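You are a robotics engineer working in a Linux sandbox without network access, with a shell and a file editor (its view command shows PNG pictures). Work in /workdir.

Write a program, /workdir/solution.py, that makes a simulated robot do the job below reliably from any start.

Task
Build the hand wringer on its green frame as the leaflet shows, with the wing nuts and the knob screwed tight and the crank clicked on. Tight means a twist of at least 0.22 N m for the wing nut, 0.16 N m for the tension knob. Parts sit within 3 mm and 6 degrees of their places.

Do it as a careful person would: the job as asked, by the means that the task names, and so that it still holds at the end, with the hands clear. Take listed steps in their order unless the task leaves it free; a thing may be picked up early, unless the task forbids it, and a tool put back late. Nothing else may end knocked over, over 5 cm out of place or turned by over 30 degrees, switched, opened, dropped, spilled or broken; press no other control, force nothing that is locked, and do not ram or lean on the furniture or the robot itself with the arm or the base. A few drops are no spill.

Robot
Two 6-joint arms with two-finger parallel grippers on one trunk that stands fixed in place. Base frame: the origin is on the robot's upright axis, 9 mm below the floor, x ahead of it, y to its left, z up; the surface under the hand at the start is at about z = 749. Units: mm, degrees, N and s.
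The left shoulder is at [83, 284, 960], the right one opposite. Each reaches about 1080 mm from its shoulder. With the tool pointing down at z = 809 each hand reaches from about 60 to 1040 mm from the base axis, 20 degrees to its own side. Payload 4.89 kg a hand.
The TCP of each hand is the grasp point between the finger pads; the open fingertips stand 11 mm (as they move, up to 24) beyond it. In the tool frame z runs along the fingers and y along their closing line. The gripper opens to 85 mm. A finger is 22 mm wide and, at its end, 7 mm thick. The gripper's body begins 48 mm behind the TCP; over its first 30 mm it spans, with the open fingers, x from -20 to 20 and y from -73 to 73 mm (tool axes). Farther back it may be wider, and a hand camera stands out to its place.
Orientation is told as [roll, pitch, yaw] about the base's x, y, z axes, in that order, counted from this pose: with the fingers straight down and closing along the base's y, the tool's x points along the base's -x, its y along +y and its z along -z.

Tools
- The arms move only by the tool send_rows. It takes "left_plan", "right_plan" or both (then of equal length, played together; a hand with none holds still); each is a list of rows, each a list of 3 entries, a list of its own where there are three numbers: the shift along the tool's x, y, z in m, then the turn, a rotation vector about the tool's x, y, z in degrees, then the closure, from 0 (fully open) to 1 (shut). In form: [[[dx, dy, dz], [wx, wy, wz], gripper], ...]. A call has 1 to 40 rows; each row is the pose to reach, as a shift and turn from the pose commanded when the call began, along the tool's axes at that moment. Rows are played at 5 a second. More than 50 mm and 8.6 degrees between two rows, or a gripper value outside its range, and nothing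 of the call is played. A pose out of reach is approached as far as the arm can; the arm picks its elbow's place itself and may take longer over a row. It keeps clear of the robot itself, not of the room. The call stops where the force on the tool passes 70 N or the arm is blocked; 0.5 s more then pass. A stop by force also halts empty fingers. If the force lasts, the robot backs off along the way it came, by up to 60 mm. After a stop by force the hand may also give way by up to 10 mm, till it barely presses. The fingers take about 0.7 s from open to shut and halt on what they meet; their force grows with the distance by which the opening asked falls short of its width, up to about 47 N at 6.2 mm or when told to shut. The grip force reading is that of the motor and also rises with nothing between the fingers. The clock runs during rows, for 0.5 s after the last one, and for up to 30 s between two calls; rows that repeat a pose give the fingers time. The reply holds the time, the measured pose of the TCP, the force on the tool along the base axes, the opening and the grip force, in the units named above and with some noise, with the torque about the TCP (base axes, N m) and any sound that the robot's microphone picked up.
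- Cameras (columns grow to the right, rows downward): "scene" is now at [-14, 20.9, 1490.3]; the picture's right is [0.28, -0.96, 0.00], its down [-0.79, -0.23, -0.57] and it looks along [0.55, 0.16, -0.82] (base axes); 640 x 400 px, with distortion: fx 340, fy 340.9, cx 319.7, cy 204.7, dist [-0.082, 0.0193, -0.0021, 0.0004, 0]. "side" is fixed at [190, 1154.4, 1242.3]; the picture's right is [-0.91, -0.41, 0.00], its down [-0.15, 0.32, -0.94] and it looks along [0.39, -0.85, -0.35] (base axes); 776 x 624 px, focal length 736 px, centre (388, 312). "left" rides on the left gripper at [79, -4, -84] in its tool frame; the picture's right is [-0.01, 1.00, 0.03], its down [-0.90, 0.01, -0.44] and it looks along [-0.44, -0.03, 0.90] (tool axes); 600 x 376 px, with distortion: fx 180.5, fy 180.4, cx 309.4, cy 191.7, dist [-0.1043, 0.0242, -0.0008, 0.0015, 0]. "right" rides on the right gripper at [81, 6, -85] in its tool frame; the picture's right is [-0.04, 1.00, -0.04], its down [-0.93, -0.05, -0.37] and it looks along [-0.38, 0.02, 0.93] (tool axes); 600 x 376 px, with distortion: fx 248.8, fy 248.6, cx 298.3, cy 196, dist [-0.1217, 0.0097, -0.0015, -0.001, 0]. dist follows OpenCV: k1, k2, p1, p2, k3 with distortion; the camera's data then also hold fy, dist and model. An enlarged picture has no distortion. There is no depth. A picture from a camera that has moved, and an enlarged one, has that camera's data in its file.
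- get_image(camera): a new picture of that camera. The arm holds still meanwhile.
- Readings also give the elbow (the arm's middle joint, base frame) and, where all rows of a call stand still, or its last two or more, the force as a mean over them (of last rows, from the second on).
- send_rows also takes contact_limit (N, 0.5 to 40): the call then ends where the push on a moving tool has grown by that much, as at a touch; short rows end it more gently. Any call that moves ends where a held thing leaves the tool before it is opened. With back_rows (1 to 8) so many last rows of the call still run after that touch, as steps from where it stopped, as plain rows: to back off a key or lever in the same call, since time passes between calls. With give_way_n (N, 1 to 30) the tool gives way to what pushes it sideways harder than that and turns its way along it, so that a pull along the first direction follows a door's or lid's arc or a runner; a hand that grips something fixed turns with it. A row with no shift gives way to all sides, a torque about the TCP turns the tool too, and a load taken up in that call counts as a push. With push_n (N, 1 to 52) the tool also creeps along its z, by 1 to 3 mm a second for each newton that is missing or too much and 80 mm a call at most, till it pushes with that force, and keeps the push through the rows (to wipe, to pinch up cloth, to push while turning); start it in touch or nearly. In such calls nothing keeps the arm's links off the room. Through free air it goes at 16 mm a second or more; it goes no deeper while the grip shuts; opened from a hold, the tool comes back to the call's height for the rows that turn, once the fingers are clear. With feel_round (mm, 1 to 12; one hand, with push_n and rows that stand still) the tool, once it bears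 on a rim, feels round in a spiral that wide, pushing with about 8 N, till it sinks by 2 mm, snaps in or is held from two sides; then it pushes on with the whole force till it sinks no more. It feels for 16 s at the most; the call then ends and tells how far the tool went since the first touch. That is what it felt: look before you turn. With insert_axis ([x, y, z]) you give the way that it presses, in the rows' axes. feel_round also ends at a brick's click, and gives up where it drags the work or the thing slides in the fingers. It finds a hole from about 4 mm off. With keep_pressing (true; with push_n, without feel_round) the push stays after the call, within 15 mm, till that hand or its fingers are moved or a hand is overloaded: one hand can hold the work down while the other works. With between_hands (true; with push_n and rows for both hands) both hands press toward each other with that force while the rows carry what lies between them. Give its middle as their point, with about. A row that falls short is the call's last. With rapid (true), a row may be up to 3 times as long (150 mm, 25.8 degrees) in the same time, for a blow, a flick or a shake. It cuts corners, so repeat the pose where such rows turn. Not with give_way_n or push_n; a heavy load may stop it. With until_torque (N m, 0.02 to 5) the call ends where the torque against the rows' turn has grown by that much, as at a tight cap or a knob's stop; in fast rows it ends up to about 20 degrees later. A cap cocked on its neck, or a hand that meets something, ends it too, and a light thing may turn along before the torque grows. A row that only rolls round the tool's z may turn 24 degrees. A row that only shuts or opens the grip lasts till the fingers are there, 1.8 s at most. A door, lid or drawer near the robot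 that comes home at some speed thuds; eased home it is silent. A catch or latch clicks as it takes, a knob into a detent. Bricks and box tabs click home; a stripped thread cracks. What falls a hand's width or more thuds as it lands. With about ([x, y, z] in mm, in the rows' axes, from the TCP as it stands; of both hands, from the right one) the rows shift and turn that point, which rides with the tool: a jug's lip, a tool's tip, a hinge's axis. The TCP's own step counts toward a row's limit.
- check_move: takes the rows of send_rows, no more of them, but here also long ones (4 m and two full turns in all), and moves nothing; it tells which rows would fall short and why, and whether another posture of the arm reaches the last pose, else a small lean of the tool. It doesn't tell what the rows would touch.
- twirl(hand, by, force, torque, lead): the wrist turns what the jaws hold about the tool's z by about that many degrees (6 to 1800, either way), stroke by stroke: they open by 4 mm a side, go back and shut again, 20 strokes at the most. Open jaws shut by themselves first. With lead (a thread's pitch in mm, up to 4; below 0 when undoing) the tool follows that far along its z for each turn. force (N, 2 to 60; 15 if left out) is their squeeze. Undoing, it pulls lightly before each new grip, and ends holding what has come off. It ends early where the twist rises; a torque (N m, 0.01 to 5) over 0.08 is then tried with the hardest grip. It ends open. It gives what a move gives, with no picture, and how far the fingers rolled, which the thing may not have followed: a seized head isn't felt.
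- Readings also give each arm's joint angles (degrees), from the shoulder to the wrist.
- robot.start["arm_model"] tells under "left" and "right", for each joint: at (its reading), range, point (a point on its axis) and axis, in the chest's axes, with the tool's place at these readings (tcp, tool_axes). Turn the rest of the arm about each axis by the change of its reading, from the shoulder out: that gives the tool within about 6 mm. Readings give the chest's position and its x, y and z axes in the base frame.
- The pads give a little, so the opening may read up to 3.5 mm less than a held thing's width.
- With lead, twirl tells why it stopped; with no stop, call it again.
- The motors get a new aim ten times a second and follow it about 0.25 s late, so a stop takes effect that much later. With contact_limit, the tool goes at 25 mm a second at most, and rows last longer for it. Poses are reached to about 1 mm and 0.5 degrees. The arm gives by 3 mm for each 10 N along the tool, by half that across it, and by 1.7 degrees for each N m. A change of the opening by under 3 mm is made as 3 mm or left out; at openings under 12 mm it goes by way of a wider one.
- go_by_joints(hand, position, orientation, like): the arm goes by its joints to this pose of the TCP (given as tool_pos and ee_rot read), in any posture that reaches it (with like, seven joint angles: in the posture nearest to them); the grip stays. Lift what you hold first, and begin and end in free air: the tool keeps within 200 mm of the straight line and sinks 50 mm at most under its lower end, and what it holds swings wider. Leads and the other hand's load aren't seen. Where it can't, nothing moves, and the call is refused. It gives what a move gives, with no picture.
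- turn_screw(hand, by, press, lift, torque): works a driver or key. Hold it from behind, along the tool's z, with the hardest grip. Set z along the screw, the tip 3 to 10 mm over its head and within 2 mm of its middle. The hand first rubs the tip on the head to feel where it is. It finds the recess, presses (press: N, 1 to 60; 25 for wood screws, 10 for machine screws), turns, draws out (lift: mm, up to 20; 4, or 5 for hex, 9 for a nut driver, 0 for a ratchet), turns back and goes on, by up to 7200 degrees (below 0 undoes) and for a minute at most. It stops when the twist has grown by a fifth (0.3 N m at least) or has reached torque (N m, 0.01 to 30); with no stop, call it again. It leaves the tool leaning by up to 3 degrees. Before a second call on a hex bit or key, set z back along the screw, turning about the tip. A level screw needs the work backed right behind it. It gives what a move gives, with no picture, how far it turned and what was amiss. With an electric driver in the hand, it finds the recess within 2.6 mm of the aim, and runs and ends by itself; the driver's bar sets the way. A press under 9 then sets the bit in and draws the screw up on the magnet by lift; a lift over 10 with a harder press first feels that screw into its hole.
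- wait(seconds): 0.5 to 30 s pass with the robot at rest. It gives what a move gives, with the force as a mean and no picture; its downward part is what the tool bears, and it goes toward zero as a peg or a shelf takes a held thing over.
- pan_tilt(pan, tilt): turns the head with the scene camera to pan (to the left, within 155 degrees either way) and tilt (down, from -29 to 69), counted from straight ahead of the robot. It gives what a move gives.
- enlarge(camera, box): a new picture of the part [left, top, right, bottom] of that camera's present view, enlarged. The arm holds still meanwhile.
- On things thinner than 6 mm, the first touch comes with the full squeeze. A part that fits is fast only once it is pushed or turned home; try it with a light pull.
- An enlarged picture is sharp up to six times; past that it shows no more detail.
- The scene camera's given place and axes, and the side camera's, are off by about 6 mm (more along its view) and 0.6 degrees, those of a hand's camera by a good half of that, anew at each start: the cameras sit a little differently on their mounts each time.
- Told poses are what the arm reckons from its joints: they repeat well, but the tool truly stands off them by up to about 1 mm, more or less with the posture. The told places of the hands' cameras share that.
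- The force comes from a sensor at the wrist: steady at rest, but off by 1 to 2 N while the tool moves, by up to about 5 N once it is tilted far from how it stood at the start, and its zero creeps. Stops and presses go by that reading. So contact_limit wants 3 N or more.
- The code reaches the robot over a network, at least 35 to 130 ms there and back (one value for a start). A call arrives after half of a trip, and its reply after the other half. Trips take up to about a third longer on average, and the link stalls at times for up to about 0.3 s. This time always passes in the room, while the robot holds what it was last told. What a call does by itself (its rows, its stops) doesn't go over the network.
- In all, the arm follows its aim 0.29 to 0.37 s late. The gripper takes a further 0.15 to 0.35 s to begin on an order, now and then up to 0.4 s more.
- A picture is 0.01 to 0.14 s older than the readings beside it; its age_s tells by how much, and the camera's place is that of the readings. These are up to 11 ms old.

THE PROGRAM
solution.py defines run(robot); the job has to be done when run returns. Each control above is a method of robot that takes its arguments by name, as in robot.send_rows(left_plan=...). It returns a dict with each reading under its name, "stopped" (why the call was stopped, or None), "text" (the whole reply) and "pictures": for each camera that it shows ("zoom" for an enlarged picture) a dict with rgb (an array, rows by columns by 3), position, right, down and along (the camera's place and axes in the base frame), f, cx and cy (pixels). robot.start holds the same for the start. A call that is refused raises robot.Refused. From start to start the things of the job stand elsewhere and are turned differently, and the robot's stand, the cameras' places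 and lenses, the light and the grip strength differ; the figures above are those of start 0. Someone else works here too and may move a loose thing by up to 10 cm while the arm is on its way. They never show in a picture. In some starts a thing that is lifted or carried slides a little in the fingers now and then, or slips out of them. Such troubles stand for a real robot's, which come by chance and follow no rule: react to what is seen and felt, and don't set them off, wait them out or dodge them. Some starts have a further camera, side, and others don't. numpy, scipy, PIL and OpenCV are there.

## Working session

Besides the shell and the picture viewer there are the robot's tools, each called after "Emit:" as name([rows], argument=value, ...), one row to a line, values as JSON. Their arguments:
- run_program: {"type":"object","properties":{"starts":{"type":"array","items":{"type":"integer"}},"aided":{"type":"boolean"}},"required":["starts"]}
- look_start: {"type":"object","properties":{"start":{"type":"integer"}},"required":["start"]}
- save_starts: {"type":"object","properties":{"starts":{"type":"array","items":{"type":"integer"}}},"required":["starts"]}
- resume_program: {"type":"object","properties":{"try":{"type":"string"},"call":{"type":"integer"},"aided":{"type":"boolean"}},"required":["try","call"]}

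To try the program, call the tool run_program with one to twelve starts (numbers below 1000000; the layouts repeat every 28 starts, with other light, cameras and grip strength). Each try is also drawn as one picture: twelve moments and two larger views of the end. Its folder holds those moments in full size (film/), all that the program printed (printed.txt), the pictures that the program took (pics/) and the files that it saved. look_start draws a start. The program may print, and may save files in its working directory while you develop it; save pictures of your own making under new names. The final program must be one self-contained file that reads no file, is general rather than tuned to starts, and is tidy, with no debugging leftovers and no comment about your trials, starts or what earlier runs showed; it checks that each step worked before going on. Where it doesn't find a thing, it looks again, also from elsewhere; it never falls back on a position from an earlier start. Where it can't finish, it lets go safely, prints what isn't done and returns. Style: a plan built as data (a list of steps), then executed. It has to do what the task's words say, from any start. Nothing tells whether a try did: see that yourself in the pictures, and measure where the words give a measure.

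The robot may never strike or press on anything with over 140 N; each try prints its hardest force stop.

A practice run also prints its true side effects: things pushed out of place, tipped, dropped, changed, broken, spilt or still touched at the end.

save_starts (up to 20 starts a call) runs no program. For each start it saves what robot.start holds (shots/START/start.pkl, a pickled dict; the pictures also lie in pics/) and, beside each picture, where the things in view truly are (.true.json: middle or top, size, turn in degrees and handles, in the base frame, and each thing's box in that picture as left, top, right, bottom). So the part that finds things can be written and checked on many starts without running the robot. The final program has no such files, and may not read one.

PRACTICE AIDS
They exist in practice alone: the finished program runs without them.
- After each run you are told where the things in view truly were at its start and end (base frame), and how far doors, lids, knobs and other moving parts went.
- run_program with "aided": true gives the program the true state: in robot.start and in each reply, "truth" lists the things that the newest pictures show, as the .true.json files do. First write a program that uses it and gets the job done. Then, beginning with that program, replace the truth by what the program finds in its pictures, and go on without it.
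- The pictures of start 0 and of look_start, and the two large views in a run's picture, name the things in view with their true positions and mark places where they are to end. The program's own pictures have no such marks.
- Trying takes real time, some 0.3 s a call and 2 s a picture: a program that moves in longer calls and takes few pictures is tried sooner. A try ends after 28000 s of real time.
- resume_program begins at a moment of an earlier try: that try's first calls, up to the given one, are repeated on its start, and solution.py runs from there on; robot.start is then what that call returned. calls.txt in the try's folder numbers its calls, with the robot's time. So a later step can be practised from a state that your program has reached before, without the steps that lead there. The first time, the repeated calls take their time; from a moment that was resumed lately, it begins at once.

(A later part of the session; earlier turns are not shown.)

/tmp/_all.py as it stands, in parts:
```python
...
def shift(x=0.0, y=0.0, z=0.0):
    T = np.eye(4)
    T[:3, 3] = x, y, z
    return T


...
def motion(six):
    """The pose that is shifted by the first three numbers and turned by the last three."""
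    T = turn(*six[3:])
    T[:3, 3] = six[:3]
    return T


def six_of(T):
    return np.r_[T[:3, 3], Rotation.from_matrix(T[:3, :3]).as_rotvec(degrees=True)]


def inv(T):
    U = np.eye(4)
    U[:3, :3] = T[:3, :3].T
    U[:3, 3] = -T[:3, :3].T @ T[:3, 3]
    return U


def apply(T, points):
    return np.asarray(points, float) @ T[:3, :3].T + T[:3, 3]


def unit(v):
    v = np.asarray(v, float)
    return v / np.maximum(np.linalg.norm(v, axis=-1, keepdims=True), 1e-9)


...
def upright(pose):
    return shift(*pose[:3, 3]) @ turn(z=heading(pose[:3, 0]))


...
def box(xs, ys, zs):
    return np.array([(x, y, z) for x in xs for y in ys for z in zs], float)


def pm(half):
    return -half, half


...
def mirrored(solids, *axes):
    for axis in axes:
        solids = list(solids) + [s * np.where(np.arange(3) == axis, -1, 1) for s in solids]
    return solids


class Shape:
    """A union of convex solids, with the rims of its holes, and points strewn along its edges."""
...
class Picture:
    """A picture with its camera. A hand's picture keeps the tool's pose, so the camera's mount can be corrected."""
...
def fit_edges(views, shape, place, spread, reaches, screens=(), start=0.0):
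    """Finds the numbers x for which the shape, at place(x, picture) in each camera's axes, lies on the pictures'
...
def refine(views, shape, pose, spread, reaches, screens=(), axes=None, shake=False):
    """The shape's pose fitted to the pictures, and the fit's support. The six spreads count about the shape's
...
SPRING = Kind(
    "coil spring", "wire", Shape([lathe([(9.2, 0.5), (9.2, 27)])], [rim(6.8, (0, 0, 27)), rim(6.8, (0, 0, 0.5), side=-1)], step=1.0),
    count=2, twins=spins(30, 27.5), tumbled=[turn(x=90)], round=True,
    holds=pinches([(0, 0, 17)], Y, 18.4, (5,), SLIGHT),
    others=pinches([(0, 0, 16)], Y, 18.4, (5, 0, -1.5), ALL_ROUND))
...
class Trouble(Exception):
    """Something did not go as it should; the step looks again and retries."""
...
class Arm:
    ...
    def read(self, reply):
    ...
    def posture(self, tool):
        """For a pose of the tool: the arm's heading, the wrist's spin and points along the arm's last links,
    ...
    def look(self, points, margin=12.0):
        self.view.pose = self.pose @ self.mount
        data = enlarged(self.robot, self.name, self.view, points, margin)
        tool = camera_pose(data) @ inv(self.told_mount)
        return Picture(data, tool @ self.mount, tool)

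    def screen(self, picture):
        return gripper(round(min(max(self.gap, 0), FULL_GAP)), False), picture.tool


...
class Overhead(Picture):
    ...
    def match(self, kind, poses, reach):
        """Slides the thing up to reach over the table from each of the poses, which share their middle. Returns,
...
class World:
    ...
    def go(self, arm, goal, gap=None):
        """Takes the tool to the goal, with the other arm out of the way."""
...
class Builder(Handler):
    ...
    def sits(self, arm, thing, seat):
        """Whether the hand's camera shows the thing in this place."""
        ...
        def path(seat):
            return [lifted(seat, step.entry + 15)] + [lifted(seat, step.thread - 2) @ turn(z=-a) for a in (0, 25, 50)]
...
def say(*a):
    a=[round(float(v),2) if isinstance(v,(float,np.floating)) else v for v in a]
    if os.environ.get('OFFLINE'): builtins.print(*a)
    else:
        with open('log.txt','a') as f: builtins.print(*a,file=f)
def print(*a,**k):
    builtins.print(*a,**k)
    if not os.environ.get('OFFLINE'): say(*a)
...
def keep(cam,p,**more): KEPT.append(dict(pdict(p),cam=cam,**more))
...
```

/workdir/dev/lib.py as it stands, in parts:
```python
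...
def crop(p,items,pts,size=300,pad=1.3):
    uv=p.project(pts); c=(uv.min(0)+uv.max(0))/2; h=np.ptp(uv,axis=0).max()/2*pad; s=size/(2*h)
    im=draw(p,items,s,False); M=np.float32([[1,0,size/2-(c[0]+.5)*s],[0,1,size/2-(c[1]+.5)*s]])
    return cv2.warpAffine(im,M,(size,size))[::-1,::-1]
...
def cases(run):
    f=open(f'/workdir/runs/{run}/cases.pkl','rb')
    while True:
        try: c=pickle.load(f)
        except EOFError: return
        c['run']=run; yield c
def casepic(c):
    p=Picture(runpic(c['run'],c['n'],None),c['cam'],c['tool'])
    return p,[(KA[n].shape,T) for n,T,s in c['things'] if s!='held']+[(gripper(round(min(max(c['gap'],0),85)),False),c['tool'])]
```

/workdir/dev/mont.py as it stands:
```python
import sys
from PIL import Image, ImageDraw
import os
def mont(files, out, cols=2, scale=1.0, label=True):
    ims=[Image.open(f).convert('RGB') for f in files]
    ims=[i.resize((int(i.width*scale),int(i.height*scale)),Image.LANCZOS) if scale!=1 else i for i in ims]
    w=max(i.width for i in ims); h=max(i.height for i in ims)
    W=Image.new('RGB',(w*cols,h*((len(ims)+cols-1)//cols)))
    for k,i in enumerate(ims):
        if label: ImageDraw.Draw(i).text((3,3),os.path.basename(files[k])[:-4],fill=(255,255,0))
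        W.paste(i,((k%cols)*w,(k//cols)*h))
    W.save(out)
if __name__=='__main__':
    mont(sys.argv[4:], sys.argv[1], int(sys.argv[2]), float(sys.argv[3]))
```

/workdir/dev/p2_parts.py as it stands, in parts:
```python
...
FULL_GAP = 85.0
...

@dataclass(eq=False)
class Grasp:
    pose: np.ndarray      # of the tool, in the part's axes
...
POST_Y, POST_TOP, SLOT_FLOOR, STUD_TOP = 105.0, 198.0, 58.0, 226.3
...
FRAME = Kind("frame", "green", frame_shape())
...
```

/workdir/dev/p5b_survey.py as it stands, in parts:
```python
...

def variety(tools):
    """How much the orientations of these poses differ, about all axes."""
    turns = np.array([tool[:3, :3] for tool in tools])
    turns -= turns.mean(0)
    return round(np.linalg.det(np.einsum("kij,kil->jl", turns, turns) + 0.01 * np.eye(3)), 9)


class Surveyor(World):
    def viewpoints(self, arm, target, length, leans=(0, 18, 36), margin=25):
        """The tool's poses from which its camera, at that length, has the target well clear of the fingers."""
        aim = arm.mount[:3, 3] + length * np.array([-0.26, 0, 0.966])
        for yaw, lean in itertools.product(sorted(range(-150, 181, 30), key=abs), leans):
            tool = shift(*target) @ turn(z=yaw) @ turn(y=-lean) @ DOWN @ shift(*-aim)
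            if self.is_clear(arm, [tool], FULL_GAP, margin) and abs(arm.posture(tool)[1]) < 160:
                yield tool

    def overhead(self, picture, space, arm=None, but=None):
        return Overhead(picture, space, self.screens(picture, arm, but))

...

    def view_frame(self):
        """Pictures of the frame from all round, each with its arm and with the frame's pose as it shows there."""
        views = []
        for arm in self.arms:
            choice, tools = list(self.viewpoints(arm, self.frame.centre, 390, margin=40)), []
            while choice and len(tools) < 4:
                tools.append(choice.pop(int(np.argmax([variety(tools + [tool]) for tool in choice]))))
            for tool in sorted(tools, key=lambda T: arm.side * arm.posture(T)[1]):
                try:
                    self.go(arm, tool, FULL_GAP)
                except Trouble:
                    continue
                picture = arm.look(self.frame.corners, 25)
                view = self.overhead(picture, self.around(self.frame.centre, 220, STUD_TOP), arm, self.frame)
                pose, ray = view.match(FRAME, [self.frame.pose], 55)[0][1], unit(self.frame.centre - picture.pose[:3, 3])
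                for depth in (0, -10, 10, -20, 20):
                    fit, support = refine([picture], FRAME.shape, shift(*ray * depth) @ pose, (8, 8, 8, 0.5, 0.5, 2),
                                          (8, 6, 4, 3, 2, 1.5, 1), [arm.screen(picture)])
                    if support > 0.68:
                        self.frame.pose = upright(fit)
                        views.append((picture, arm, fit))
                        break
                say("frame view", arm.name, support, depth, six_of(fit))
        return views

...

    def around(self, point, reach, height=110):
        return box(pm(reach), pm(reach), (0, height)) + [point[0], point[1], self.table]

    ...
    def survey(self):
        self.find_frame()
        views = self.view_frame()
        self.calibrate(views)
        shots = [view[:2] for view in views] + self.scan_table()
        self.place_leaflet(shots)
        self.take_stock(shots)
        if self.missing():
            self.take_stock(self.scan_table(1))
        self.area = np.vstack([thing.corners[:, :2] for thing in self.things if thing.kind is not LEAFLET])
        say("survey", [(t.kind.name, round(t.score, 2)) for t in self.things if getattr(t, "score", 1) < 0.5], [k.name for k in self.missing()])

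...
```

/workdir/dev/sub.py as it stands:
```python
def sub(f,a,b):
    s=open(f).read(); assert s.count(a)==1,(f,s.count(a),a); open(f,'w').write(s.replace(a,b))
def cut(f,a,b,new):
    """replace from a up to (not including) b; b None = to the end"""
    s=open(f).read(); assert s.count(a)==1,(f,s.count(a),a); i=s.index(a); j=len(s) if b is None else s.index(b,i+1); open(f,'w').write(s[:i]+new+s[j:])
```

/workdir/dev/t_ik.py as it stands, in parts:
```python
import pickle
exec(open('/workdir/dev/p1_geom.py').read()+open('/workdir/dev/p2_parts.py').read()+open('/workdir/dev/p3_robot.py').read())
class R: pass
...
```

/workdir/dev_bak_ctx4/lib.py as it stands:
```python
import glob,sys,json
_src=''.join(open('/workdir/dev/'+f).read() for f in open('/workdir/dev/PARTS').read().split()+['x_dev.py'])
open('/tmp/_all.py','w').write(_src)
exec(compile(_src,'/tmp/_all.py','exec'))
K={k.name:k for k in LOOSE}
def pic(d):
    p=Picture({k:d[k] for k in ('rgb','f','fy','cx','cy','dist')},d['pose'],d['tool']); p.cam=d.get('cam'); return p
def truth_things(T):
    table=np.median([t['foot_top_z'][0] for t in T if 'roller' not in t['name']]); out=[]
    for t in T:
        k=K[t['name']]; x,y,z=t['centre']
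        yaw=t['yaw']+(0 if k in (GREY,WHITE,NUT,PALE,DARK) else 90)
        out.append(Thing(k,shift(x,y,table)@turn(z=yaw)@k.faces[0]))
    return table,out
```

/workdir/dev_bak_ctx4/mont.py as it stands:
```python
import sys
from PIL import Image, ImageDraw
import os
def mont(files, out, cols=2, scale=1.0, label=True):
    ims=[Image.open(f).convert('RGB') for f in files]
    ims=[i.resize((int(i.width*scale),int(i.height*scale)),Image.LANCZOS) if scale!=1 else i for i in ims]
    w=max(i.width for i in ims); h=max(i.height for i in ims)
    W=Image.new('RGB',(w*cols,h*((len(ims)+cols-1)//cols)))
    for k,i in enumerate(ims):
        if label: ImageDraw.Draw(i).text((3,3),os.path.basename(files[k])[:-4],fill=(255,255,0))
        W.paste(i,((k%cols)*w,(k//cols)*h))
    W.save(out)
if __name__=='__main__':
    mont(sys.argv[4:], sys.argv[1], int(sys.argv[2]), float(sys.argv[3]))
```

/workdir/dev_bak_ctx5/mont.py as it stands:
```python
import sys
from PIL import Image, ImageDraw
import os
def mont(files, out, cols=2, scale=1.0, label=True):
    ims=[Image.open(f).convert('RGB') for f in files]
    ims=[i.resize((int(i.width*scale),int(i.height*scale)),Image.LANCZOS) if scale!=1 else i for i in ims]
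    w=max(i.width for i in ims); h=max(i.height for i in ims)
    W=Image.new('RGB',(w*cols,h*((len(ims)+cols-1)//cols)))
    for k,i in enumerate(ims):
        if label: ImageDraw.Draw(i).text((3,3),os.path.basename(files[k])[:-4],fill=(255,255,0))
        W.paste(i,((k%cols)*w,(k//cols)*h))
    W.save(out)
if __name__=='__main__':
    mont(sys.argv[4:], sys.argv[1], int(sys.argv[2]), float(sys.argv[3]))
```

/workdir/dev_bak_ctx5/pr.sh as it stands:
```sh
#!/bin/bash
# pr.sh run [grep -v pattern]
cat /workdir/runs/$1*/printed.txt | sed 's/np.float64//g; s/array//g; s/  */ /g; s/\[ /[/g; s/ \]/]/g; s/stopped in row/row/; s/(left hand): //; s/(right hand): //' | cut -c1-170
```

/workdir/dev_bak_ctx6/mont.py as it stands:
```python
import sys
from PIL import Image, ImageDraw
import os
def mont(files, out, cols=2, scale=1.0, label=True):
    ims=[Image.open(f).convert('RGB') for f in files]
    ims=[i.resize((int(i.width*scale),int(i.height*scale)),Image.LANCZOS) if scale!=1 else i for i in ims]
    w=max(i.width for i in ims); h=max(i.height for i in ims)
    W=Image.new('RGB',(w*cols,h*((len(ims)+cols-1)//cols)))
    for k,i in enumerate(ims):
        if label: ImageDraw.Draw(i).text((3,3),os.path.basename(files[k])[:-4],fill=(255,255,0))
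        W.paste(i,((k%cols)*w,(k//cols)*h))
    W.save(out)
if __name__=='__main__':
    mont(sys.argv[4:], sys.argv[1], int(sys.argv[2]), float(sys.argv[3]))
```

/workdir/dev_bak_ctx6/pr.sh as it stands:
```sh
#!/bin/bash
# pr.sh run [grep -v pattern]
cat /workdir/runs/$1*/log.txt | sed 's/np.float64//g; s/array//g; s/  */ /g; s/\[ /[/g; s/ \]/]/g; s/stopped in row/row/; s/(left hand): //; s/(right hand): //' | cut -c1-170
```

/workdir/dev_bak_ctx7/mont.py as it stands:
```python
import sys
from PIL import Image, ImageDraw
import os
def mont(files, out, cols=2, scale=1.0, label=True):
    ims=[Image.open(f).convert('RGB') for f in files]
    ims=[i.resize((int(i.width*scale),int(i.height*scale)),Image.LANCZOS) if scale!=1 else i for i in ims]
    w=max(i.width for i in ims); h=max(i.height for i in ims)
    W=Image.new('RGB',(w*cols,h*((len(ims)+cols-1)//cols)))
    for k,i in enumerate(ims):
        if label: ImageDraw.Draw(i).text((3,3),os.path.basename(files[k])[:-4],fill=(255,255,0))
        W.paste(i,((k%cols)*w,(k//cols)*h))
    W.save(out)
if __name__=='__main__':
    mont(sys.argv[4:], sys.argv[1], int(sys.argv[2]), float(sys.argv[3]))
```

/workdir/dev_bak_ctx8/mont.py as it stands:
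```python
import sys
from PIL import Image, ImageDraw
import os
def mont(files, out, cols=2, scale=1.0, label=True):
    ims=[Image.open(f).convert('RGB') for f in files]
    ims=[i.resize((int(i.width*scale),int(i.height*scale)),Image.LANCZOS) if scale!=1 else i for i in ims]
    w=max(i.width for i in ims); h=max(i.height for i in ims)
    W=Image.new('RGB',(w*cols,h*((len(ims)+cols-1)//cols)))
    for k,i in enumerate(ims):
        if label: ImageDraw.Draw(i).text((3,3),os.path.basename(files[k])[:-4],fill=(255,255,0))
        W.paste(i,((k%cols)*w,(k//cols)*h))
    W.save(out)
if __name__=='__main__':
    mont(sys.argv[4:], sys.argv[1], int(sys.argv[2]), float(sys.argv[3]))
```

```bash
cd /workdir/dev; cat > /tmp/e1.py <<'E'
from sub import *
sub('p2_parts.py','''@dataclass(eq=False)
class Grasp:''','''PADS = Shape(mirrored([box((9.4, 9.5), (45.3, 50.7), (-25, 10.1))], 1),      # the open pads' grey sides and far edges
             [(box(pm(9.5), (side * 42.4,), (-25, 10.1))[[0, 1, 3, 1]], -side * Y) for side in (1, -1)], step=1.5)


@dataclass(eq=False)
class Grasp:''')
cut('p5b_survey.py','    def view_frame(self):','    def around(self',r'''    def mount_by_pads(self, arm):
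        """How the hand's camera sits, going by where it shows the open pads; and that fit's merit."""
        picture = Picture(self.robot.get_image(camera=arm.name)["pictures"][arm.name])

        def place(x, _):
            return inv(arm.told_mount @ motion(x))
        fit = max((fit_edges([picture], PADS, place, MOUNT_SPREAD, (3, 2, 1.2, 0.8), start=np.r_[start, 0, 0, 0])
                   for start in box((-6, -2, 2, 6), (-6, -2, 2, 6), (-8, 0, 8))), key=lambda fit: fit.merit)
        say("pads", arm.name, fit.merit, fit.x)
        return arm.told_mount @ motion(fit.x), fit.merit

    def view_frame(self, arm):
        """Pictures of the frame from all round, each with its arm and with the frame's pose in the camera's axes."""
        choice, tools, views, merit = list(self.viewpoints(arm, self.frame.centre, 390, margin=40)), [], [], 0
        while choice and len(tools) < 4:
            tools.append(choice.pop(int(np.argmax([variety(tools + [tool]) for tool in choice]))))
        for tool in sorted(tools, key=lambda T: arm.side * arm.posture(T)[1]):
            try:
                self.go(arm, tool, FULL_GAP)
            except Trouble:
                continue
            if merit < 0.92:
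                arm.mount, merit = max((arm.mount, merit), self.mount_by_pads(arm), key=lambda fit: fit[1])
            picture = arm.look(self.frame.corners, 25)
            view = self.overhead(picture, self.around(self.frame.centre, 220, STUD_TOP), arm, self.frame)
            pose, ray = view.match(FRAME, [self.frame.pose], 55)[0][1], unit(self.frame.centre - picture.pose[:3, 3])
            for depth in (0, -10, 10, -20, 20):
                fit, support = refine([picture], FRAME.shape, shift(*ray * depth) @ pose, (8, 8, 8, 0.5, 0.5, 2),
                                      (8, 6, 4, 3, 2, 1.5, 1, 0.7), [arm.screen(picture)])
                if support > 0.62:
                    self.frame.pose = upright(fit)
                    views.append((picture, arm, inv(picture.pose) @ fit))
                    break
            say("frame view", arm.name, support, depth, six_of(fit))
        if len(views) < 2:
            raise Trouble("the frame does not show well enough")
        return views

    def calibrate(self, views):
        """Finds the frame exactly, and how each hand's camera truly sits."""
        spread, middle = np.array((8, 8, 8, 2) + 2 * MOUNT_SPREAD), shift(*FRAME.shape.centre)

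        def unpack(x):
            return (self.frame.pose @ motion(np.r_[x[:3], 0, 0, x[3]]),
                    {arm: arm.told_mount @ motion(six) for arm, six in zip(self.arms, x[4:].reshape(2, 6))})

        def misfit(x):
            frame, mounts = unpack(x)
            return np.concatenate(
                [x / spread] + [six_of(mounts[arm] @ inv(arm.mount)) / np.repeat((0.15, 0.5), 3) for arm in self.arms]
                + [six_of(inv(frame @ middle) @ picture.tool @ mounts[arm] @ fit @ middle) / np.repeat((0.4, 0.15), 3)
                   for picture, arm, fit in views])
        fit = least_squares(misfit, np.zeros(len(spread)), loss="soft_l1", x_scale=spread)      # dev
        say("calibrated", fit.x[4:], np.abs(fit.fun).max(), six_of(self.frame.pose))
        self.frame.pose, mounts = unpack(least_squares(misfit, np.zeros(len(spread)), loss="soft_l1", x_scale=spread).x)
        for picture, arm, _ in views:
            arm.mount = mounts[arm]
            picture.pose = picture.tool @ arm.mount
            keep("cal", picture)

''')
sub('p5b_survey.py','''        views = self.view_frame()
''','''        views = [view for arm in self.arms for view in self.view_frame(arm)]
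''')
sub('p5b_survey.py','''def variety(tools):''','''MOUNT_SPREAD = (3, 3, 5, 0.35, 0.35, 0.35)


def variety(tools):''')
E
PYTHONPATH=. python3 /tmp/e1.py; cat t_smoke.py; cat build.sh; cat pr.sh
```

```text
# offline smoke test of the survey code on a saved sweep
import sys; R=sys.argv[1]; sys.argv=['x']
exec(open('lib.py').read()); exec(open('fake.py').read())
d=pickle.load(open(R+'/sweep.pkl','rb')); w=Builder(FakeRobot(0))
w.things=[Thing(KA[n],p,s) for n,p,s in d['things'] if n in ('frame','leaflet')]; w.frame=w.of(FRAME)[0]; before=w.of(LEAFLET)[0].pose
shots=[(pic(p),w.arms[0]) for p in d['pics'] if p['cam']!='scene']
w.place_leaflet(shots); print(apart(before,w.of(LEAFLET)[0].pose)); w.take_stock(shots); print([k.name for k in w.missing()])
t=w.of(NUT)[0]; w.things.remove(t); w.look_down=lambda *a: shots[-6:] if len(a)==3 else []
near=sorted(shots,key=lambda s:np.linalg.norm(s[0].project(t.centre)-[300,188]))
def trip(*a):
    for p,arm in near[:3]: arm.look=lambda *a: p; yield arm
w.round_trip=trip; inspected=lambda *a: None
print(w.find_again(NUT,t.centre),t.centre)
#!/bin/bash
cd /workdir/dev
cat "$@" > ../solution.py
python3 -c "import ast;ast.parse(open('/workdir/solution.py').read())"
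#!/bin/bash
cat /workdir/runs/$1*/log.txt | grep -v "MISS\|^lef" | sed 's/np.float64//g; s/array//g; s/  */ /g; s/\[ /[/g; s/ \]/]/g; s/stopped in row/row/; s/(left hand): //; s/(right hand): //' | cut -c1-170
```

```bash
cd /workdir/dev; ./pr.sh 034_start213 | cut -c1-190 | awk '/DONE dark/{c++} c>=2' | grep -v "best pose\| guide\| let go" | head -130
```

```text
DONE dark bearing block 148 345.9 412 54
 locate coil spring left 0.61 [-3.74 2.08 -0.06 -0. -0. 0.]
 grip False 18.9 18.4 [-0.02 -0.05 -0.24 -0.1 -0.2 -0.1] [-0.4 0.1 0.1]
 locate coil spring left 0.81 [1.19 -0.22 -0.23 -0. 0.03 -0.]
== coil spring left 0.0 release at 0.0
 HEARD 157 thud
 SLIP 157 row 9 the held thing left the tool; 0.0 18.9 [390.3 -69. 1014.6] [68.39 100.96 267.3]
Fitting the coil spring: the coil spring slipped from the fingers.
 HEARD 158 thud, thud
 sightings coil spring [((0.27), [598.0, 8.0]), ((0.22), [534.0, 35.0]), ((0.19), [525.0, 14.0]), ((0.19), [525.0, 14.0]), ((0.14), [531.0, 144.0])]
 sightings coil spring [((0.49), [382.0, -35.0]), ((0.48), [382.0, -35.0]), ((0.47), [380.0, -38.0]), ((0.47), [380.0, -39.0]), ((0.41), [614.0, 80.0])]
 inspect coil spring 0.33 0.4 [382.65 -32.2 745.2] [0.1 -0.31 0.95] TRUE[150.4 143.2 4.8]
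 inspect coil spring 0.51 0.25 [621.07 47.1 746.58] [0.33 0.94 0.01] TRUE[-88.1 63.9 3.4]
 sightings coil spring [((0.33), [643.0, 260.0]), ((0.32), [640.0, 256.0]), ((0.3), [518.0, 263.0]), ((0.29), [518.0, 263.0]), ((0.27), [518.0, 270.0])]
 sightings coil spring [((0.42), [386.0, -37.0]), ((0.39), [382.0, -39.0]), ((0.36), [574.0, 208.0]), ((0.35), [579.0, 206.0]), ((0.34), [583.0, 196.0])]
 sightings coil spring [((0.37), [622.0, 33.0]), ((0.22), [633.0, 176.0]), ((0.17), [529.0, 136.0]), ((0.17), [409.0, -255.0]), ((0.15), [527.0, 86.0])]
 sightings coil spring [((0.45), [385.0, -39.0]), ((0.43), [381.0, -40.0]), ((0.4), [617.0, 31.0]), ((0.34), [620.0, 31.0]), ((0.31), [600.0, 201.0])]
 inspect coil spring 0.47 0.2 [614.69 27.53 750.2] [0.13 0.99 0.04] TRUE[-81.7 83.5 -0.2]
 locate coil spring left 0.68 [0.85 -1.06 -0.27 0. 0.01 0.]
 grip False 18.4 18.4 [0.1 -0.8 -0.39 0.15 -0.21 -0.09] [0.2 -1.1 0.2]
 locate coil spring left 0.59 [2.37 -0.82 -0.45 -0.01 0. -0.]
== coil spring left 2.0 release at 0.0
 in hand [0.61, 0.47, 0.48, 0.57, 0.61, 0.61] 0.68 [-0. 0.16 0.59 0. -0. -0. 1.01] TRUE[-4.3 1.2 3.6]
 feed True [0.35 0.04 45.39 -0.1 -0.09 -0.13] [0.1 -1. 0.] [0.13 -0.02 0.1] None
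 in hand [0.64, 0.42, 0.45, 0.56, 0.64, 0.64] 0.72 [-0. 0.05 0. 0.01 -0. -0. 0.54] TRUE[-3.5 0.3 3.5]
 feed True [0.88 -0.39 45.19 -0.1 -0.09 -0.13] [0.7 -1.1 0.2] [0.14 0.04 0.1] None
 in hand [0.65, 0.45, 0.43, 0.55, 0.65, 0.65] 0.66 [-0.02 0.18 -0.09 0. 0. -0. 1.64] TRUE[-3.8 0.4 3.8]
 feed True [-1.29 0.6 45.37 -0.1 -0.09 -0.13] [0. -1.2 0.6] [0.16 0. 0.11] None
 in hand [0.63, 0.42, 0.44, 0.56, 0.63, 0.63] 0.71 [0.01 -0.18 0.08 0.01 0. -0. 0.39] TRUE[-4.1 1.2 3.7]
 feed True [0.25 0.38 45.29 -0.11 -0.09 -0.13] [0.3 -1.4 0.6] [0.16 0. 0.11] None
 in hand [0.62, 0.45, 0.45, 0.53, 0.62, 0.62] 0.65 [-0.01 0.13 -0.08 0.01 0. -0. 1.36] TRUE[-3.8 0.7 3.8]
 feed True [-0.1 -1.26 45.47 -0.2 -0.08 0.32] [0.4 -0.9 0.3] [0.1 0.01 0.08] None
 in hand [0.63, 0.44, 0.43, 0.56, 0.63, 0.63] 0.72 [0. -0.12 0.06 0. 0. -0. 0.54] TRUE[-3.7 0.7 3.6]
 feed True [4.26 0.66 41.06 0.05 -0.28 -0.13] [3.1 -0.4 0.1] [0.11 -0.12 0.08] None
 in hand [0.65, 0.52, 0.44, 0.54, 0.65, 0.65] 0.67 [-0.04 0.5 -0.16 -0.01 -0. 0.01 2.91] TRUE[-3.9 0.6 3.8]
 feed True [-0.86 2.29 45.27 -0.02 -0.08 -0.18] [-0.1 -0.7 0.1] [0.13 -0.02 0.09] None
 in hand [0.69, 0.46, 0.44, 0.54, 0.69, 0.69] 0.77 [-0. -0.15 0.05 0. 0. 0. 2.29] TRUE[-4.1 0.8 3.8]
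 feed True [-1.42 0.92 45.45 -0.02 -0.18 0.32] [0. -0.5 -0.1] [0.07 0. 0.06] None
 in hand [0.68, 0.51, 0.47, 0.58, 0.68, 0.68] 0.74 [0. -0.13 0.07 0. 0. -0. 1.5] TRUE[-3.7 0.6 3.6]
 feed True [-1.95 -1.59 45.37 0.06 -0.07 -0.13] [0.2 -1.3 0.8] [0.13 0.03 0.1] None
 in hand [0.63, 0.48, 0.46, 0.53, 0.63, 0.63] 0.72 [0.01 -0.21 0.07 0.01 0. -0. 0.52] TRUE[-3.5 1. 3.6]
 feed True [0.52 -2.29 45.45 0.05 -0.27 -0.14] [-0.1 -1.1 0.] [0.13 -0.02 0.1] None
 in hand [0.61, 0.45, 0.46, 0.55, 0.61, 0.61] 0.63 [0.01 -0.06 0.1 0.01 0.01 -0. -0.54] TRUE[-4.3 0.9 3.8]
 feed True [3.76 -0.73 41.68 0.13 -0.37 0.02] [2.7 -1.3 0.1] [0.12 -0.04 0.1] None
 in hand [0.63, 0.48, 0.46, 0.53, 0.63, 0.63] 0.69 [-0. 0.04 -0.09 0.01 0. -0. 0.38] TRUE[-4.2 0.6 3.2]
Fitting the coil spring: the coil spring does not go in as it is held.
 in hand [0.6, 0.4, 0.46, 0.46, 0.6, 0.6] 0.66 [-0.01 0.11 -0.14 0.01 -0.01 -0. 0.33] TRUE[-3.9 1.4 3.9]
 set down [-0.06 0.01 -0.41 0.04 -0.28 0.05] [-0.2 -1.5 2.1]
 locate coil spring left 0.68 [-2.87 -0.01 -0.14 -0. 0.01 0.]
 grip False 18.4 18.4 [-0.27 0.03 -0.05 -0.11 0.18 0.01] [-0.2 -0.7 -0.2]
 locate coil spring left 0.56 [1.46 0.48 -0.13 -0.01 0. -0.]
 SLIP 292 row 3 the held thing left the tool; 0.0 18.4 [523.6 112.3 811.7] [-10.88 2.69 64.84]
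Fitting the coil spring: the coil spring slipped from the fingers.
 sightings coil spring [((0.62), [531.0, 111.0]), ((0.62), [531.0, 111.0]), ((0.62), [531.0, 111.0]), ((0.31), [914.0, 204.0]), ((0.3), [537.0, 38.0])]
 inspect coil spring 0.54 0.66 [531.67 110.29 748.05] [0. 0. 1.] TRUE[-0.7 0.7 2.]
 sightings coil spring [((0.55), [693.0, 275.0]), ((0.53), [714.0, 274.0]), ((0.53), [688.0, 275.0]), ((0.5), [391.0, -33.0]), ((0.46), [391.0, -26.0])]
 inspect coil spring 0.04 0.09 [698.17 264.28 743.4] [0. 1. 0.] TRUE[-167.2 -153.3 6.6]
 inspect coil spring 0.43 0.46 [378.97 -39.35 752.94] [0.14 0.15 0.98] TRUE[152. 150.3 -2.9]
 inspect coil spring 0.22 0.15 [558.4 187.74 757.94] [-0.19 -0. 0.98] TRUE[-27.4 -76.7 -7.9]
 sightings coil spring [((0.52), [531.0, 108.0]), ((0.48), [531.0, 114.0]), ((0.34), [642.0, 259.0]), ((0.34), [640.0, 256.0]), ((0.28), [517.0, 269.0])]
 sightings coil spring [((0.52), [531.0, 108.0]), ((0.44), [385.0, -36.0]), ((0.4), [382.0, -39.0]), ((0.36), [583.0, 197.0]), ((0.31), [601.0, 37.0])]
 sightings coil spring [((0.52), [531.0, 113.0]), ((0.52), [531.0, 113.0]), ((0.52), [531.0, 113.0]), ((0.34), [627.0, 39.0]), ((0.31), [627.0, 30.0])]
 sightings coil spring [((0.45), [383.0, -40.0]), ((0.43), [381.0, -40.0]), ((0.34), [618.0, 30.0]), ((0.34), [600.0, 206.0]), ((0.34), [600.0, 206.0])]
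 sightings coil spring [((0.6), [530.0, 110.0]), ((0.56), [533.0, 109.0]), ((0.39), [549.0, 41.0]), ((0.37), [534.0, 109.0]), ((0.33), [549.0, 40.0])]
 inspect coil spring 0.5 0.66 [531.61 110.38 747.95] [0. 0. 1.] TRUE[-0.6 0.6 2.1]
 inspect coil spring 0.31 0.15 [548.15 42.8 754.54] [0.2 0.22 0.96] TRUE[-17.1 68.2 -4.5]
 sightings coil spring [((0.6), [530.0, 110.0]), ((0.56), [533.0, 109.0]), ((0.37), [534.0, 109.0]), ((0.34), [590.0, -39.0]), ((0.34), [590.0, -39.0])]
 sightings coil spring [((0.53), [531.0, 108.0]), ((0.52), [531.0, 114.0]), ((0.31), [641.0, 258.0]), ((0.28), [516.0, 262.0]), ((0.28), [517.0, 269.0])]
 sightings coil spring [((0.53), [531.0, 108.0]), ((0.43), [386.0, -37.0]), ((0.4), [382.0, -39.0]), ((0.31), [607.0, 41.0]), ((0.25), [472.0, -347.0])]
 inspect coil spring 0.48 0.44 [380.72 -35.85 743.55] [0.88 0.04 -0.48] TRUE[150.3 146.9 6.5]
 sightings coil spring [((0.56), [530.0, 112.0]), ((0.56), [531.0, 112.0]), ((0.55), [531.0, 113.0]), ((0.38), [644.0, 172.0]), ((0.38), [644.0, 172.0])]
 sightings coil spring [((0.51), [530.0, 112.0]), ((0.44), [384.0, -40.0]), ((0.44), [381.0, -40.0]), ((0.36), [620.0, 30.0]), ((0.31), [591.0, 205.0])]
Fitting the coil spring: no coil spring is in sight.
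 sightings coil spring [((0.6), [531.0, 110.0]), ((0.56), [533.0, 109.0]), ((0.37), [535.0, 109.0]), ((0.36), [550.0, 41.0]), ((0.34), [538.0, 32.0])]
 inspect coil spring 0.56 0.65 [531.45 110.29 747.45] [-0. -0. 1.] TRUE[-0.4 0.7 2.5]
 sightings coil spring [((0.61), [531.0, 110.0]), ((0.35), [589.0, -32.0]), ((0.35), [589.0, -32.0]), ((0.35), [590.0, -38.0]), ((0.35), [590.0, -38.0])]
 sightings coil spring [((0.52), [531.0, 109.0]), ((0.5), [531.0, 114.0]), ((0.33), [641.0, 258.0]), ((0.27), [519.0, 272.0]), ((0.26), [519.0, 272.0])]
 sightings coil spring [((0.52), [531.0, 109.0]), ((0.44), [386.0, -36.0]), ((0.38), [382.0, -39.0]), ((0.32), [583.0, 197.0]), ((0.28), [601.0, 35.0])]
 inspect coil spring 0.43 0.43 [380.38 -36.18 747.1] [0.71 0.65 -0.27] TRUE[150.6 147.2 2.9]
 sightings coil spring [((0.56), [530.0, 114.0]), ((0.55), [531.0, 114.0]), ((0.55), [531.0, 114.0]), ((0.35), [622.0, 42.0]), ((0.34), [644.0, 172.0])]
 sightings coil spring [((0.51), [530.0, 114.0]), ((0.44), [381.0, -40.0]), ((0.44), [385.0, -39.0]), ((0.34), [619.0, 30.0]), ((0.31), [582.0, 198.0])]
Fitting the coil spring: no coil spring is in sight.
 sightings coil spring [((0.6), [531.0, 110.0]), ((0.56), [533.0, 110.0]), ((0.4), [535.0, 109.0]), ((0.38), [550.0, 41.0]), ((0.35), [538.0, 32.0])]
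 inspect coil spring 0.48 0.66 [531.23 110.19 747.92] [-0. -0. 1.] TRUE[-0.2 0.8 2.1]
 inspect coil spring 0.31 0.12 [548.31 45.61 754.59] [0.14 0.43 0.89] TRUE[-17.3 65.4 -4.6]
 sightings coil spring [((0.6), [531.0, 110.0]), ((0.35), [591.0, -31.0]), ((0.34), [590.0, -38.0]), ((0.34), [590.0, -39.0]), ((0.34), [590.0, -34.0])]
 sightings coil spring [((0.51), [531.0, 109.0]), ((0.48), [531.0, 114.0]), ((0.32), [641.0, 259.0]), ((0.28), [515.0, 267.0]), ((0.27), [517.0, 270.0])]
 sightings coil spring [((0.51), [531.0, 109.0]), ((0.43), [386.0, -36.0]), ((0.4), [382.0, -38.0]), ((0.34), [583.0, 196.0]), ((0.3), [602.0, 36.0])]
 inspect coil spring 0.44 0.42 [379.9 -37.08 755.65] [-0.08 0.46 0.88] TRUE[151.1 148.1 -5.6]
 sightings coil spring [((0.54), [531.0, 114.0]), ((0.52), [532.0, 114.0]), ((0.52), [532.0, 114.0]), ((0.35), [644.0, 172.0]), ((0.35), [644.0, 172.0])]
 sightings coil spring [((0.49), [531.0, 114.0]), ((0.45), [384.0, -39.0]), ((0.44), [381.0, -39.0]), ((0.38), [619.0, 30.0]), ((0.33), [600.0, 206.0])]
 inspect coil spring 0.35 0.17 [602.51 39.37 755.78] [-0.19 -0.07 0.98] TRUE[-71.5 71.6 -5.8]
Fitting the coil spring: no coil spring is in sight.
 sightings coil spring [((0.59), [530.0, 110.0]), ((0.57), [533.0, 109.0]), ((0.37), [550.0, 38.0]), ((0.36), [535.0, 112.0]), ((0.32), [538.0, 33.0])]
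 inspect coil spring 0.54 0.66 [531.4 110.63 747.54] [0. -0. 1.] TRUE[-0.4 0.4 2.5]
 sightings coil spring [((0.6), [530.0, 110.0]), ((0.35), [590.0, -38.0]), ((0.35), [590.0, -38.0]), ((0.35), [589.0, -32.0]), ((0.35), [589.0, -32.0])]
 sightings coil spring [((0.53), [531.0, 108.0]), ((0.51), [531.0, 114.0]), ((0.33), [641.0, 258.0]), ((0.27), [520.0, 273.0]), ((0.26), [520.0, 272.0])]
 sightings coil spring [((0.53), [531.0, 109.0]), ((0.42), [384.0, -39.0]), ((0.41), [382.0, -39.0]), ((0.33), [606.0, 40.0]), ((0.33), [583.0, 197.0])]
 inspect coil spring 0.47 0.42 [382.85 -33.1 756.74] [-0.21 -0.45 0.87] TRUE[148.2 144.1 -6.7]
 sightings coil spring [((0.55), [531.0, 113.0]), ((0.55), [531.0, 113.0]), ((0.55), [531.0, 113.0]), ((0.38), [622.0, 31.0]), ((0.34), [644.0, 172.0])]
 sightings coil spring [((0.5), [531.0, 113.0]), ((0.44), [381.0, -40.0]), ((0.43), [385.0, -40.0]), ((0.35), [619.0, 30.0]), ((0.32), [600.0, 206.0])]
Fitting the coil spring: no coil spring is in sight.
SKIPPED coil spring
DONE coil spring 571 1368.0 1309 149
 sightings coil spring [((0.59), [531.0, 110.0]), ((0.58), [531.0, 110.0]), ((0.37), [538.0, 31.0]), ((0.36), [550.0, 41.0]), ((0.35), [535.0, 109.0])]
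 inspect coil spring 0.5 0.64 [531.47 110.65 747.66] [0. -0. 1.] TRUE[-0.5 0.3 2.3]
 sightings coil spring [((0.59), [531.0, 110.0]), ((0.35), [590.0, -37.0]), ((0.35), [590.0, -37.0]), ((0.35), [590.0, -29.0]), ((0.35), [590.0, -29.0])]
 sightings coil spring [((0.53), [531.0, 109.0]), ((0.5), [531.0, 114.0]), ((0.32), [641.0, 257.0]), ((0.28), [516.0, 270.0]), ((0.28), [516.0, 269.0])]
 sightings coil spring [((0.53), [531.0, 109.0]), ((0.43), [386.0, -36.0]), ((0.4), [382.0, -39.0]), ((0.35), [583.0, 196.0]), ((0.29), [602.0, 35.0])]
 inspect coil spring 0.4 0.46 [384.3 -31.7 758.25] [-0.46 -0.2 0.86] TRUE[146.7 142.7 -8.2]
 sightings coil spring [((0.54), [531.0, 114.0]), ((0.54), [531.0, 114.0]), ((0.54), [531.0, 114.0]), ((0.35), [626.0, 25.0]), ((0.34), [622.0, 42.0])]
 sightings coil spring [((0.5), [531.0, 114.0]), ((0.46), [385.0, -38.0]), ((0.43), [381.0, -40.0]), ((0.33), [620.0, 30.0]), ((0.31), [584.0, 206.0])]
Fitting the coil spring: no coil spring is in sight.
 sightings coil spring [((0.59), [531.0, 110.0]), ((0.57), [533.0, 109.0]), ((0.38), [535.0, 110.0]), ((0.35), [550.0, 38.0]), ((0.35), [538.0, 33.0])]
 inspect coil spring 0.55 0.66 [531.5 110.5 747.54] [0. -0. 1.] TRUE[-0.5 0.5 2.5]
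 sightings coil spring [((0.59), [531.0, 110.0]), ((0.34), [591.0, -30.0]), ((0.34), [591.0, -32.0]), ((0.33), [591.0, -40.0]), ((0.33), [591.0, -40.0])]
 sightings coil spring [((0.52), [531.0, 108.0]), ((0.48), [531.0, 114.0]), ((0.3), [642.0, 259.0]), ((0.29), [516.0, 262.0]), ((0.29), [516.0, 262.0])]
 sightings coil spring [((0.52), [531.0, 108.0]), ((0.42), [385.0, -36.0]), ((0.39), [382.0, -39.0]), ((0.35), [583.0, 198.0]), ((0.33), [605.0, 35.0])]
 inspect coil spring 0.4 0.4 [381.89 -33.44 742.92] [-0. 1. 0.] TRUE[149.1 144.4 7.1]
 sightings coil spring [((0.56), [531.0, 113.0]), ((0.56), [531.0, 113.0]), ((0.56), [531.0, 113.0]), ((0.34), [623.0, 42.0]), ((0.34), [644.0, 172.0])]
 sightings coil spring [((0.51), [530.0, 113.0]), ((0.45), [384.0, -40.0]), ((0.43), [381.0, -40.0]), ((0.34), [620.0, 30.0]), ((0.32), [601.0, 201.0])]
Fitting the coil spring: no coil spring is in sight.
 sightings coil spring [((0.57), [530.0, 110.0]), ((0.54), [533.0, 109.0]), ((0.37), [535.0, 110.0]), ((0.35), [538.0, 32.0]), ((0.34), [550.0, 43.0])]
 inspect coil spring 0.49 0.66 [530.76 110.39 746.75] [-0. -0. 1.] TRUE[0.2 0.6 3.2]
 sightings coil spring [((0.57), [530.0, 110.0]), ((0.35), [590.0, -32.0]), ((0.35), [590.0, -32.0]), ((0.35), [590.0, -39.0]), ((0.35), [590.0, -39.0])]
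 sightings coil spring [((0.53), [531.0, 108.0]), ((0.51), [531.0, 114.0]), ((0.33), [641.0, 259.0]), ((0.29), [515.0, 269.0]), ((0.28), [515.0, 268.0])]
 sightings coil spring [((0.53), [531.0, 108.0]), ((0.41), [385.0, -39.0]), ((0.41), [382.0, -39.0]), ((0.33), [606.0, 34.0]), ((0.25), [479.0, -349.0])]
 inspect coil spring 0.44 0.42 [379.86 -36.18 751.88] [-0.24 0.53 0.82] TRUE[151.1 147.2 -1.9]
 sightings coil spring [((0.56), [531.0, 114.0]), ((0.56), [531.0, 114.0]), ((0.38), [622.0, 32.0]), ((0.2), [633.0, 175.0]), ((0.2), [633.0, 175.0])]
 inspect coil spring 0.45 0.21 [599.9 38.02 754.31] [-0.29 -0.13 0.95] TRUE[-68.9 73. -4.3]
```

```bash
cd /workdir/dev; cat > /tmp/i1.py <<'E'
import re,glob,numpy as np,collections
R=collections.defaultdict(list)
for f in glob.glob('../runs/03[1-4]_*/log.txt'):
    for l in open(f):
        m=re.match(r' inspect (\D+) ([\d.-]+) ([\d.-]+) .*?(TRUE\[(.*)\])?$',l.strip('\n'))
        if m: d=np.linalg.norm([float(v) for v in m[5].split()]) if m[5] else -1; R[m[1],'?' if d<0 else 'true' if d<5 else 'near' if d<25 else 'false'].append((float(m[2]),float(m[3])))
for k in sorted(R):
    v=sorted(set(R[k]),key=lambda a:a[0]+2*a[1]); print(k,len(v),v[:7] if k[1]=='true' else v[-7:])
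E
python3 /tmp/i1.py; grep -h -B1 -A1 "in hand" ../runs/03[014]_*/log.txt | grep -A1 "== coil" | grep "in hand" | sed 's/.*TRUE//' | tr -d '\n' | sed 's/  */ /g'; python3 mont.py /tmp/a.jpg 4 0.5 $(ls ../runs/034_start213/d*coil*.jpg | grep -v inspect | sed -n '3,6p') $(ls ../runs/034_start216/d*coil*.jpg | grep -v inspect | sed -n '1,4p') $(ls ../runs/034_start215/d*coil*.jpg | grep -v inspect | sed -n '1,4p')
```

```text
('coil spring', 'false') 17 [(0.44, 0.42), (0.43, 0.43), (0.47, 0.42), (0.4, 0.46), (0.43, 0.46), (0.48, 0.44), (0.51, 0.43)]
('coil spring', 'true') 9 [(0.5, 0.64), (0.48, 0.66), (0.49, 0.66), (0.5, 0.66), (0.5, 0.67), (0.56, 0.65), (0.54, 0.66)]
('crank', '?') 1 [(0.83, 0.8)]
('dark bearing block', 'false') 18 [(0.17, 0.23), (0.25, 0.2), (0.16, 0.27), (0.16, 0.29), (0.3, 0.22), (0.15, 0.3), (0.52, 0.15)]
('dark bearing block', 'true') 1 [(0.85, 0.67)]
('drip pan', 'true') 4 [(0.47, 0.7), (0.48, 0.71), (0.64, 0.64), (0.64, 0.72)]
('feed board', 'true') 5 [(0.94, 0.66), (0.9, 0.77), (0.91, 0.77), (0.98, 0.78), (0.99, 0.82)]
('gear guard', 'true') 5 [(0.73, 0.74), (0.72, 0.76), (0.67, 0.79), (0.8, 0.81), (0.82, 0.84)]
('grey roller', 'near') 1 [(0.8, 0.64)]
('pale bearing block', 'true') 5 [(0.66, 0.65), (0.69, 0.65), (0.68, 0.66), (0.7, 0.67), (0.91, 0.69)]
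('pressure bar', 'false') 4 [(0.49, 0.22), (0.6, 0.33), (0.64, 0.31), (0.84, 0.27)]
('tension knob', '?') 2 [(0.28, 0.05), (0.81, 0.42)]
('wing nut', 'false') 83 [(0.45, 0.35), (0.49, 0.34), (0.46, 0.36), (0.47, 0.36), (0.53, 0.33), (0.44, 0.38), (0.38, 0.41)]
('wing nut', 'near') 8 [(0.5, 0.71), (0.5, 0.72), (0.5, 0.73), (0.51, 0.73), (0.52, 0.73), (0.58, 0.71), (0.54, 0.73)]
('wing nut', 'true') 34 [(0.44, 0.67), (0.47, 0.66), (0.47, 0.67), (0.48, 0.67), (0.47, 0.69), (0.46, 0.7), (0.52, 0.67)]
[-0.9 1. 1.9][1.1 0.7 4. ][-2.1 -1.3 -0.2][-1.6 0.1 3.1][0.1 0.4 1.1][-0.9 0.2 1.4][-0.7 -0.4 0.5][-1.7 0.1 3.1][-0. 0.2 -0.1][-0.9 -0.3 1. ][-1.6 -0.6 1.7][-1.8 -0. 1.6][-0.4 0.3 2.5][3.4 0. 1.9][-0.6 -0.9 0.5][-0.8 -0.2 -0.1][-1.7 -1. 2.4][-0.6 -0.7 1.7][-0.7 0. 0.4][-1.5 -0.2 0.5][-1.1 -0.4 -0.2][-1. -0.4 -0.2][-1. -0.2 -0.3][-0.8 0.1 0.4][-0.4 -0.6 0.6][-1.5 -0.7 -0.8][-0.4 -1.9 -1.7][-1.3 -1.5 1.1][-1.3 -0.1 1.2][-1. 0.3 1.8][-0.5 0. 1.3][-0.3 -0.8 2.3][-4.3 1.2 3.6][ 0.2 -0.9 1.7][ 0.1 -0.6 1.3][-1.2 -0.1 2.5][0.2 0. 2.1][-0.4 0.8 1.5][-3.1 -0.2 2.9]
```

View /tmp/a.jpg

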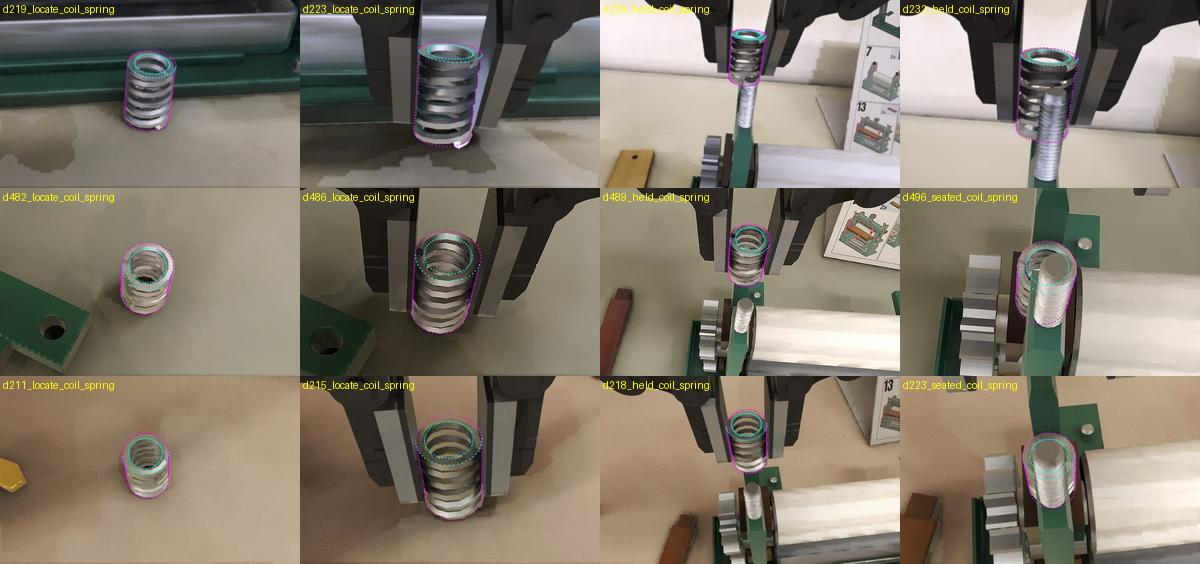

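```bash
cd /workdir/dev; cat > /tmp/s1.py <<'E'
exec(open('lib.py').read())
ims=[]
for R in sorted(glob.glob('../runs/034_*')+glob.glob('../runs/031_*')):
    run=R.split('/')[-1]
    if not os.path.exists(R+'/cases.pkl'): continue
    line=run
    for c in cases(run):
        if c['kind']!='coil spring' or c['what']!='locate': continue
        T=c['truth']; T=T.get('things') if isinstance(T,dict) else T
        k=apply(c['after'],SPRING.shape.centre); d=min([np.array(t['centre'])-k for t in T if t['name']==c['kind']] or [np.ones(3)*99],key=np.linalg.norm)
        if np.linalg.norm(d)<15: line+=' %s%.1f'%('G' if c['gap']<22 else 'h',d[:2]@unit((k-c['cam'][:3,3])[:2]))
        if c['gap']<22 and len(ims)<10 and run>'034_start211' and np.linalg.norm(d)<15:
            p,_=casepic(c); ims.append(crop(p,[],apply(c['after'],SPRING.shape.corners),320,1.15))
    print(line)
print([t for t in T if t['name']=='coil spring'])
Image.fromarray(np.vstack([np.hstack(ims[:5]),np.hstack(ims[5:])])).save('/tmp/a.jpg',quality=92)
E
python3 /tmp/s1.py
```

```text
031_start200 h-0.4 G-1.0 h-1.0 G-1.3
031_start201 h-0.5 G-0.5 h1.2 G-0.6
031_start203 h-0.2 h0.1 G-0.8 h-1.5 G-2.0
031_start204 h0.8 G-0.2 h1.1 h1.0 G3.2
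031_start207 h0.2 G-0.9 h-0.5 h-1.4 G-0.5
031_start208 h0.8 G-0.8 h-0.9 G-1.4
034_start209 h-0.6 G-1.1 h-0.2 G-0.8 h-0.1 G-1.3 h-0.5 G-1.3 h1.2 G-0.7 h-0.5 G-0.6 h0.2 G-1.1 h0.4 G-0.7 h-0.7 G-1.5
034_start210 h-1.1 G-1.5 h-0.8 G-2.0
034_start211 h0.0 G-0.9 h-1.1 G-0.0
034_start212 h-0.5 G-0.9 h3.0 G-0.6
034_start213 h2.0 G0.0 h-0.8 G-2.9 h-1.3 G-2.8
034_start214 h1.6 G0.3 h0.0 G0.6
034_start215 h0.0 G-1.1 h0.2 G0.5
034_start216 h-0.3 G-0.6 h-0.8 G-2.3
[{'name': 'coil spring', 'centre': [773.0, 369.0, 908.0], 'size': [19.0, 18.0, 28.0], 'yaw': 87.0, 'tilt': 1, 'foot_top_z': [894.0, 922.0]}, {'name': 'coil spring', 'centre': [806.0, 122.0, 757.0], 'size': [19.0, 18.0, 28.0], 'yaw': -70.0, 'tilt': 0, 'foot_top_z': [743.0, 771.0]}]
```

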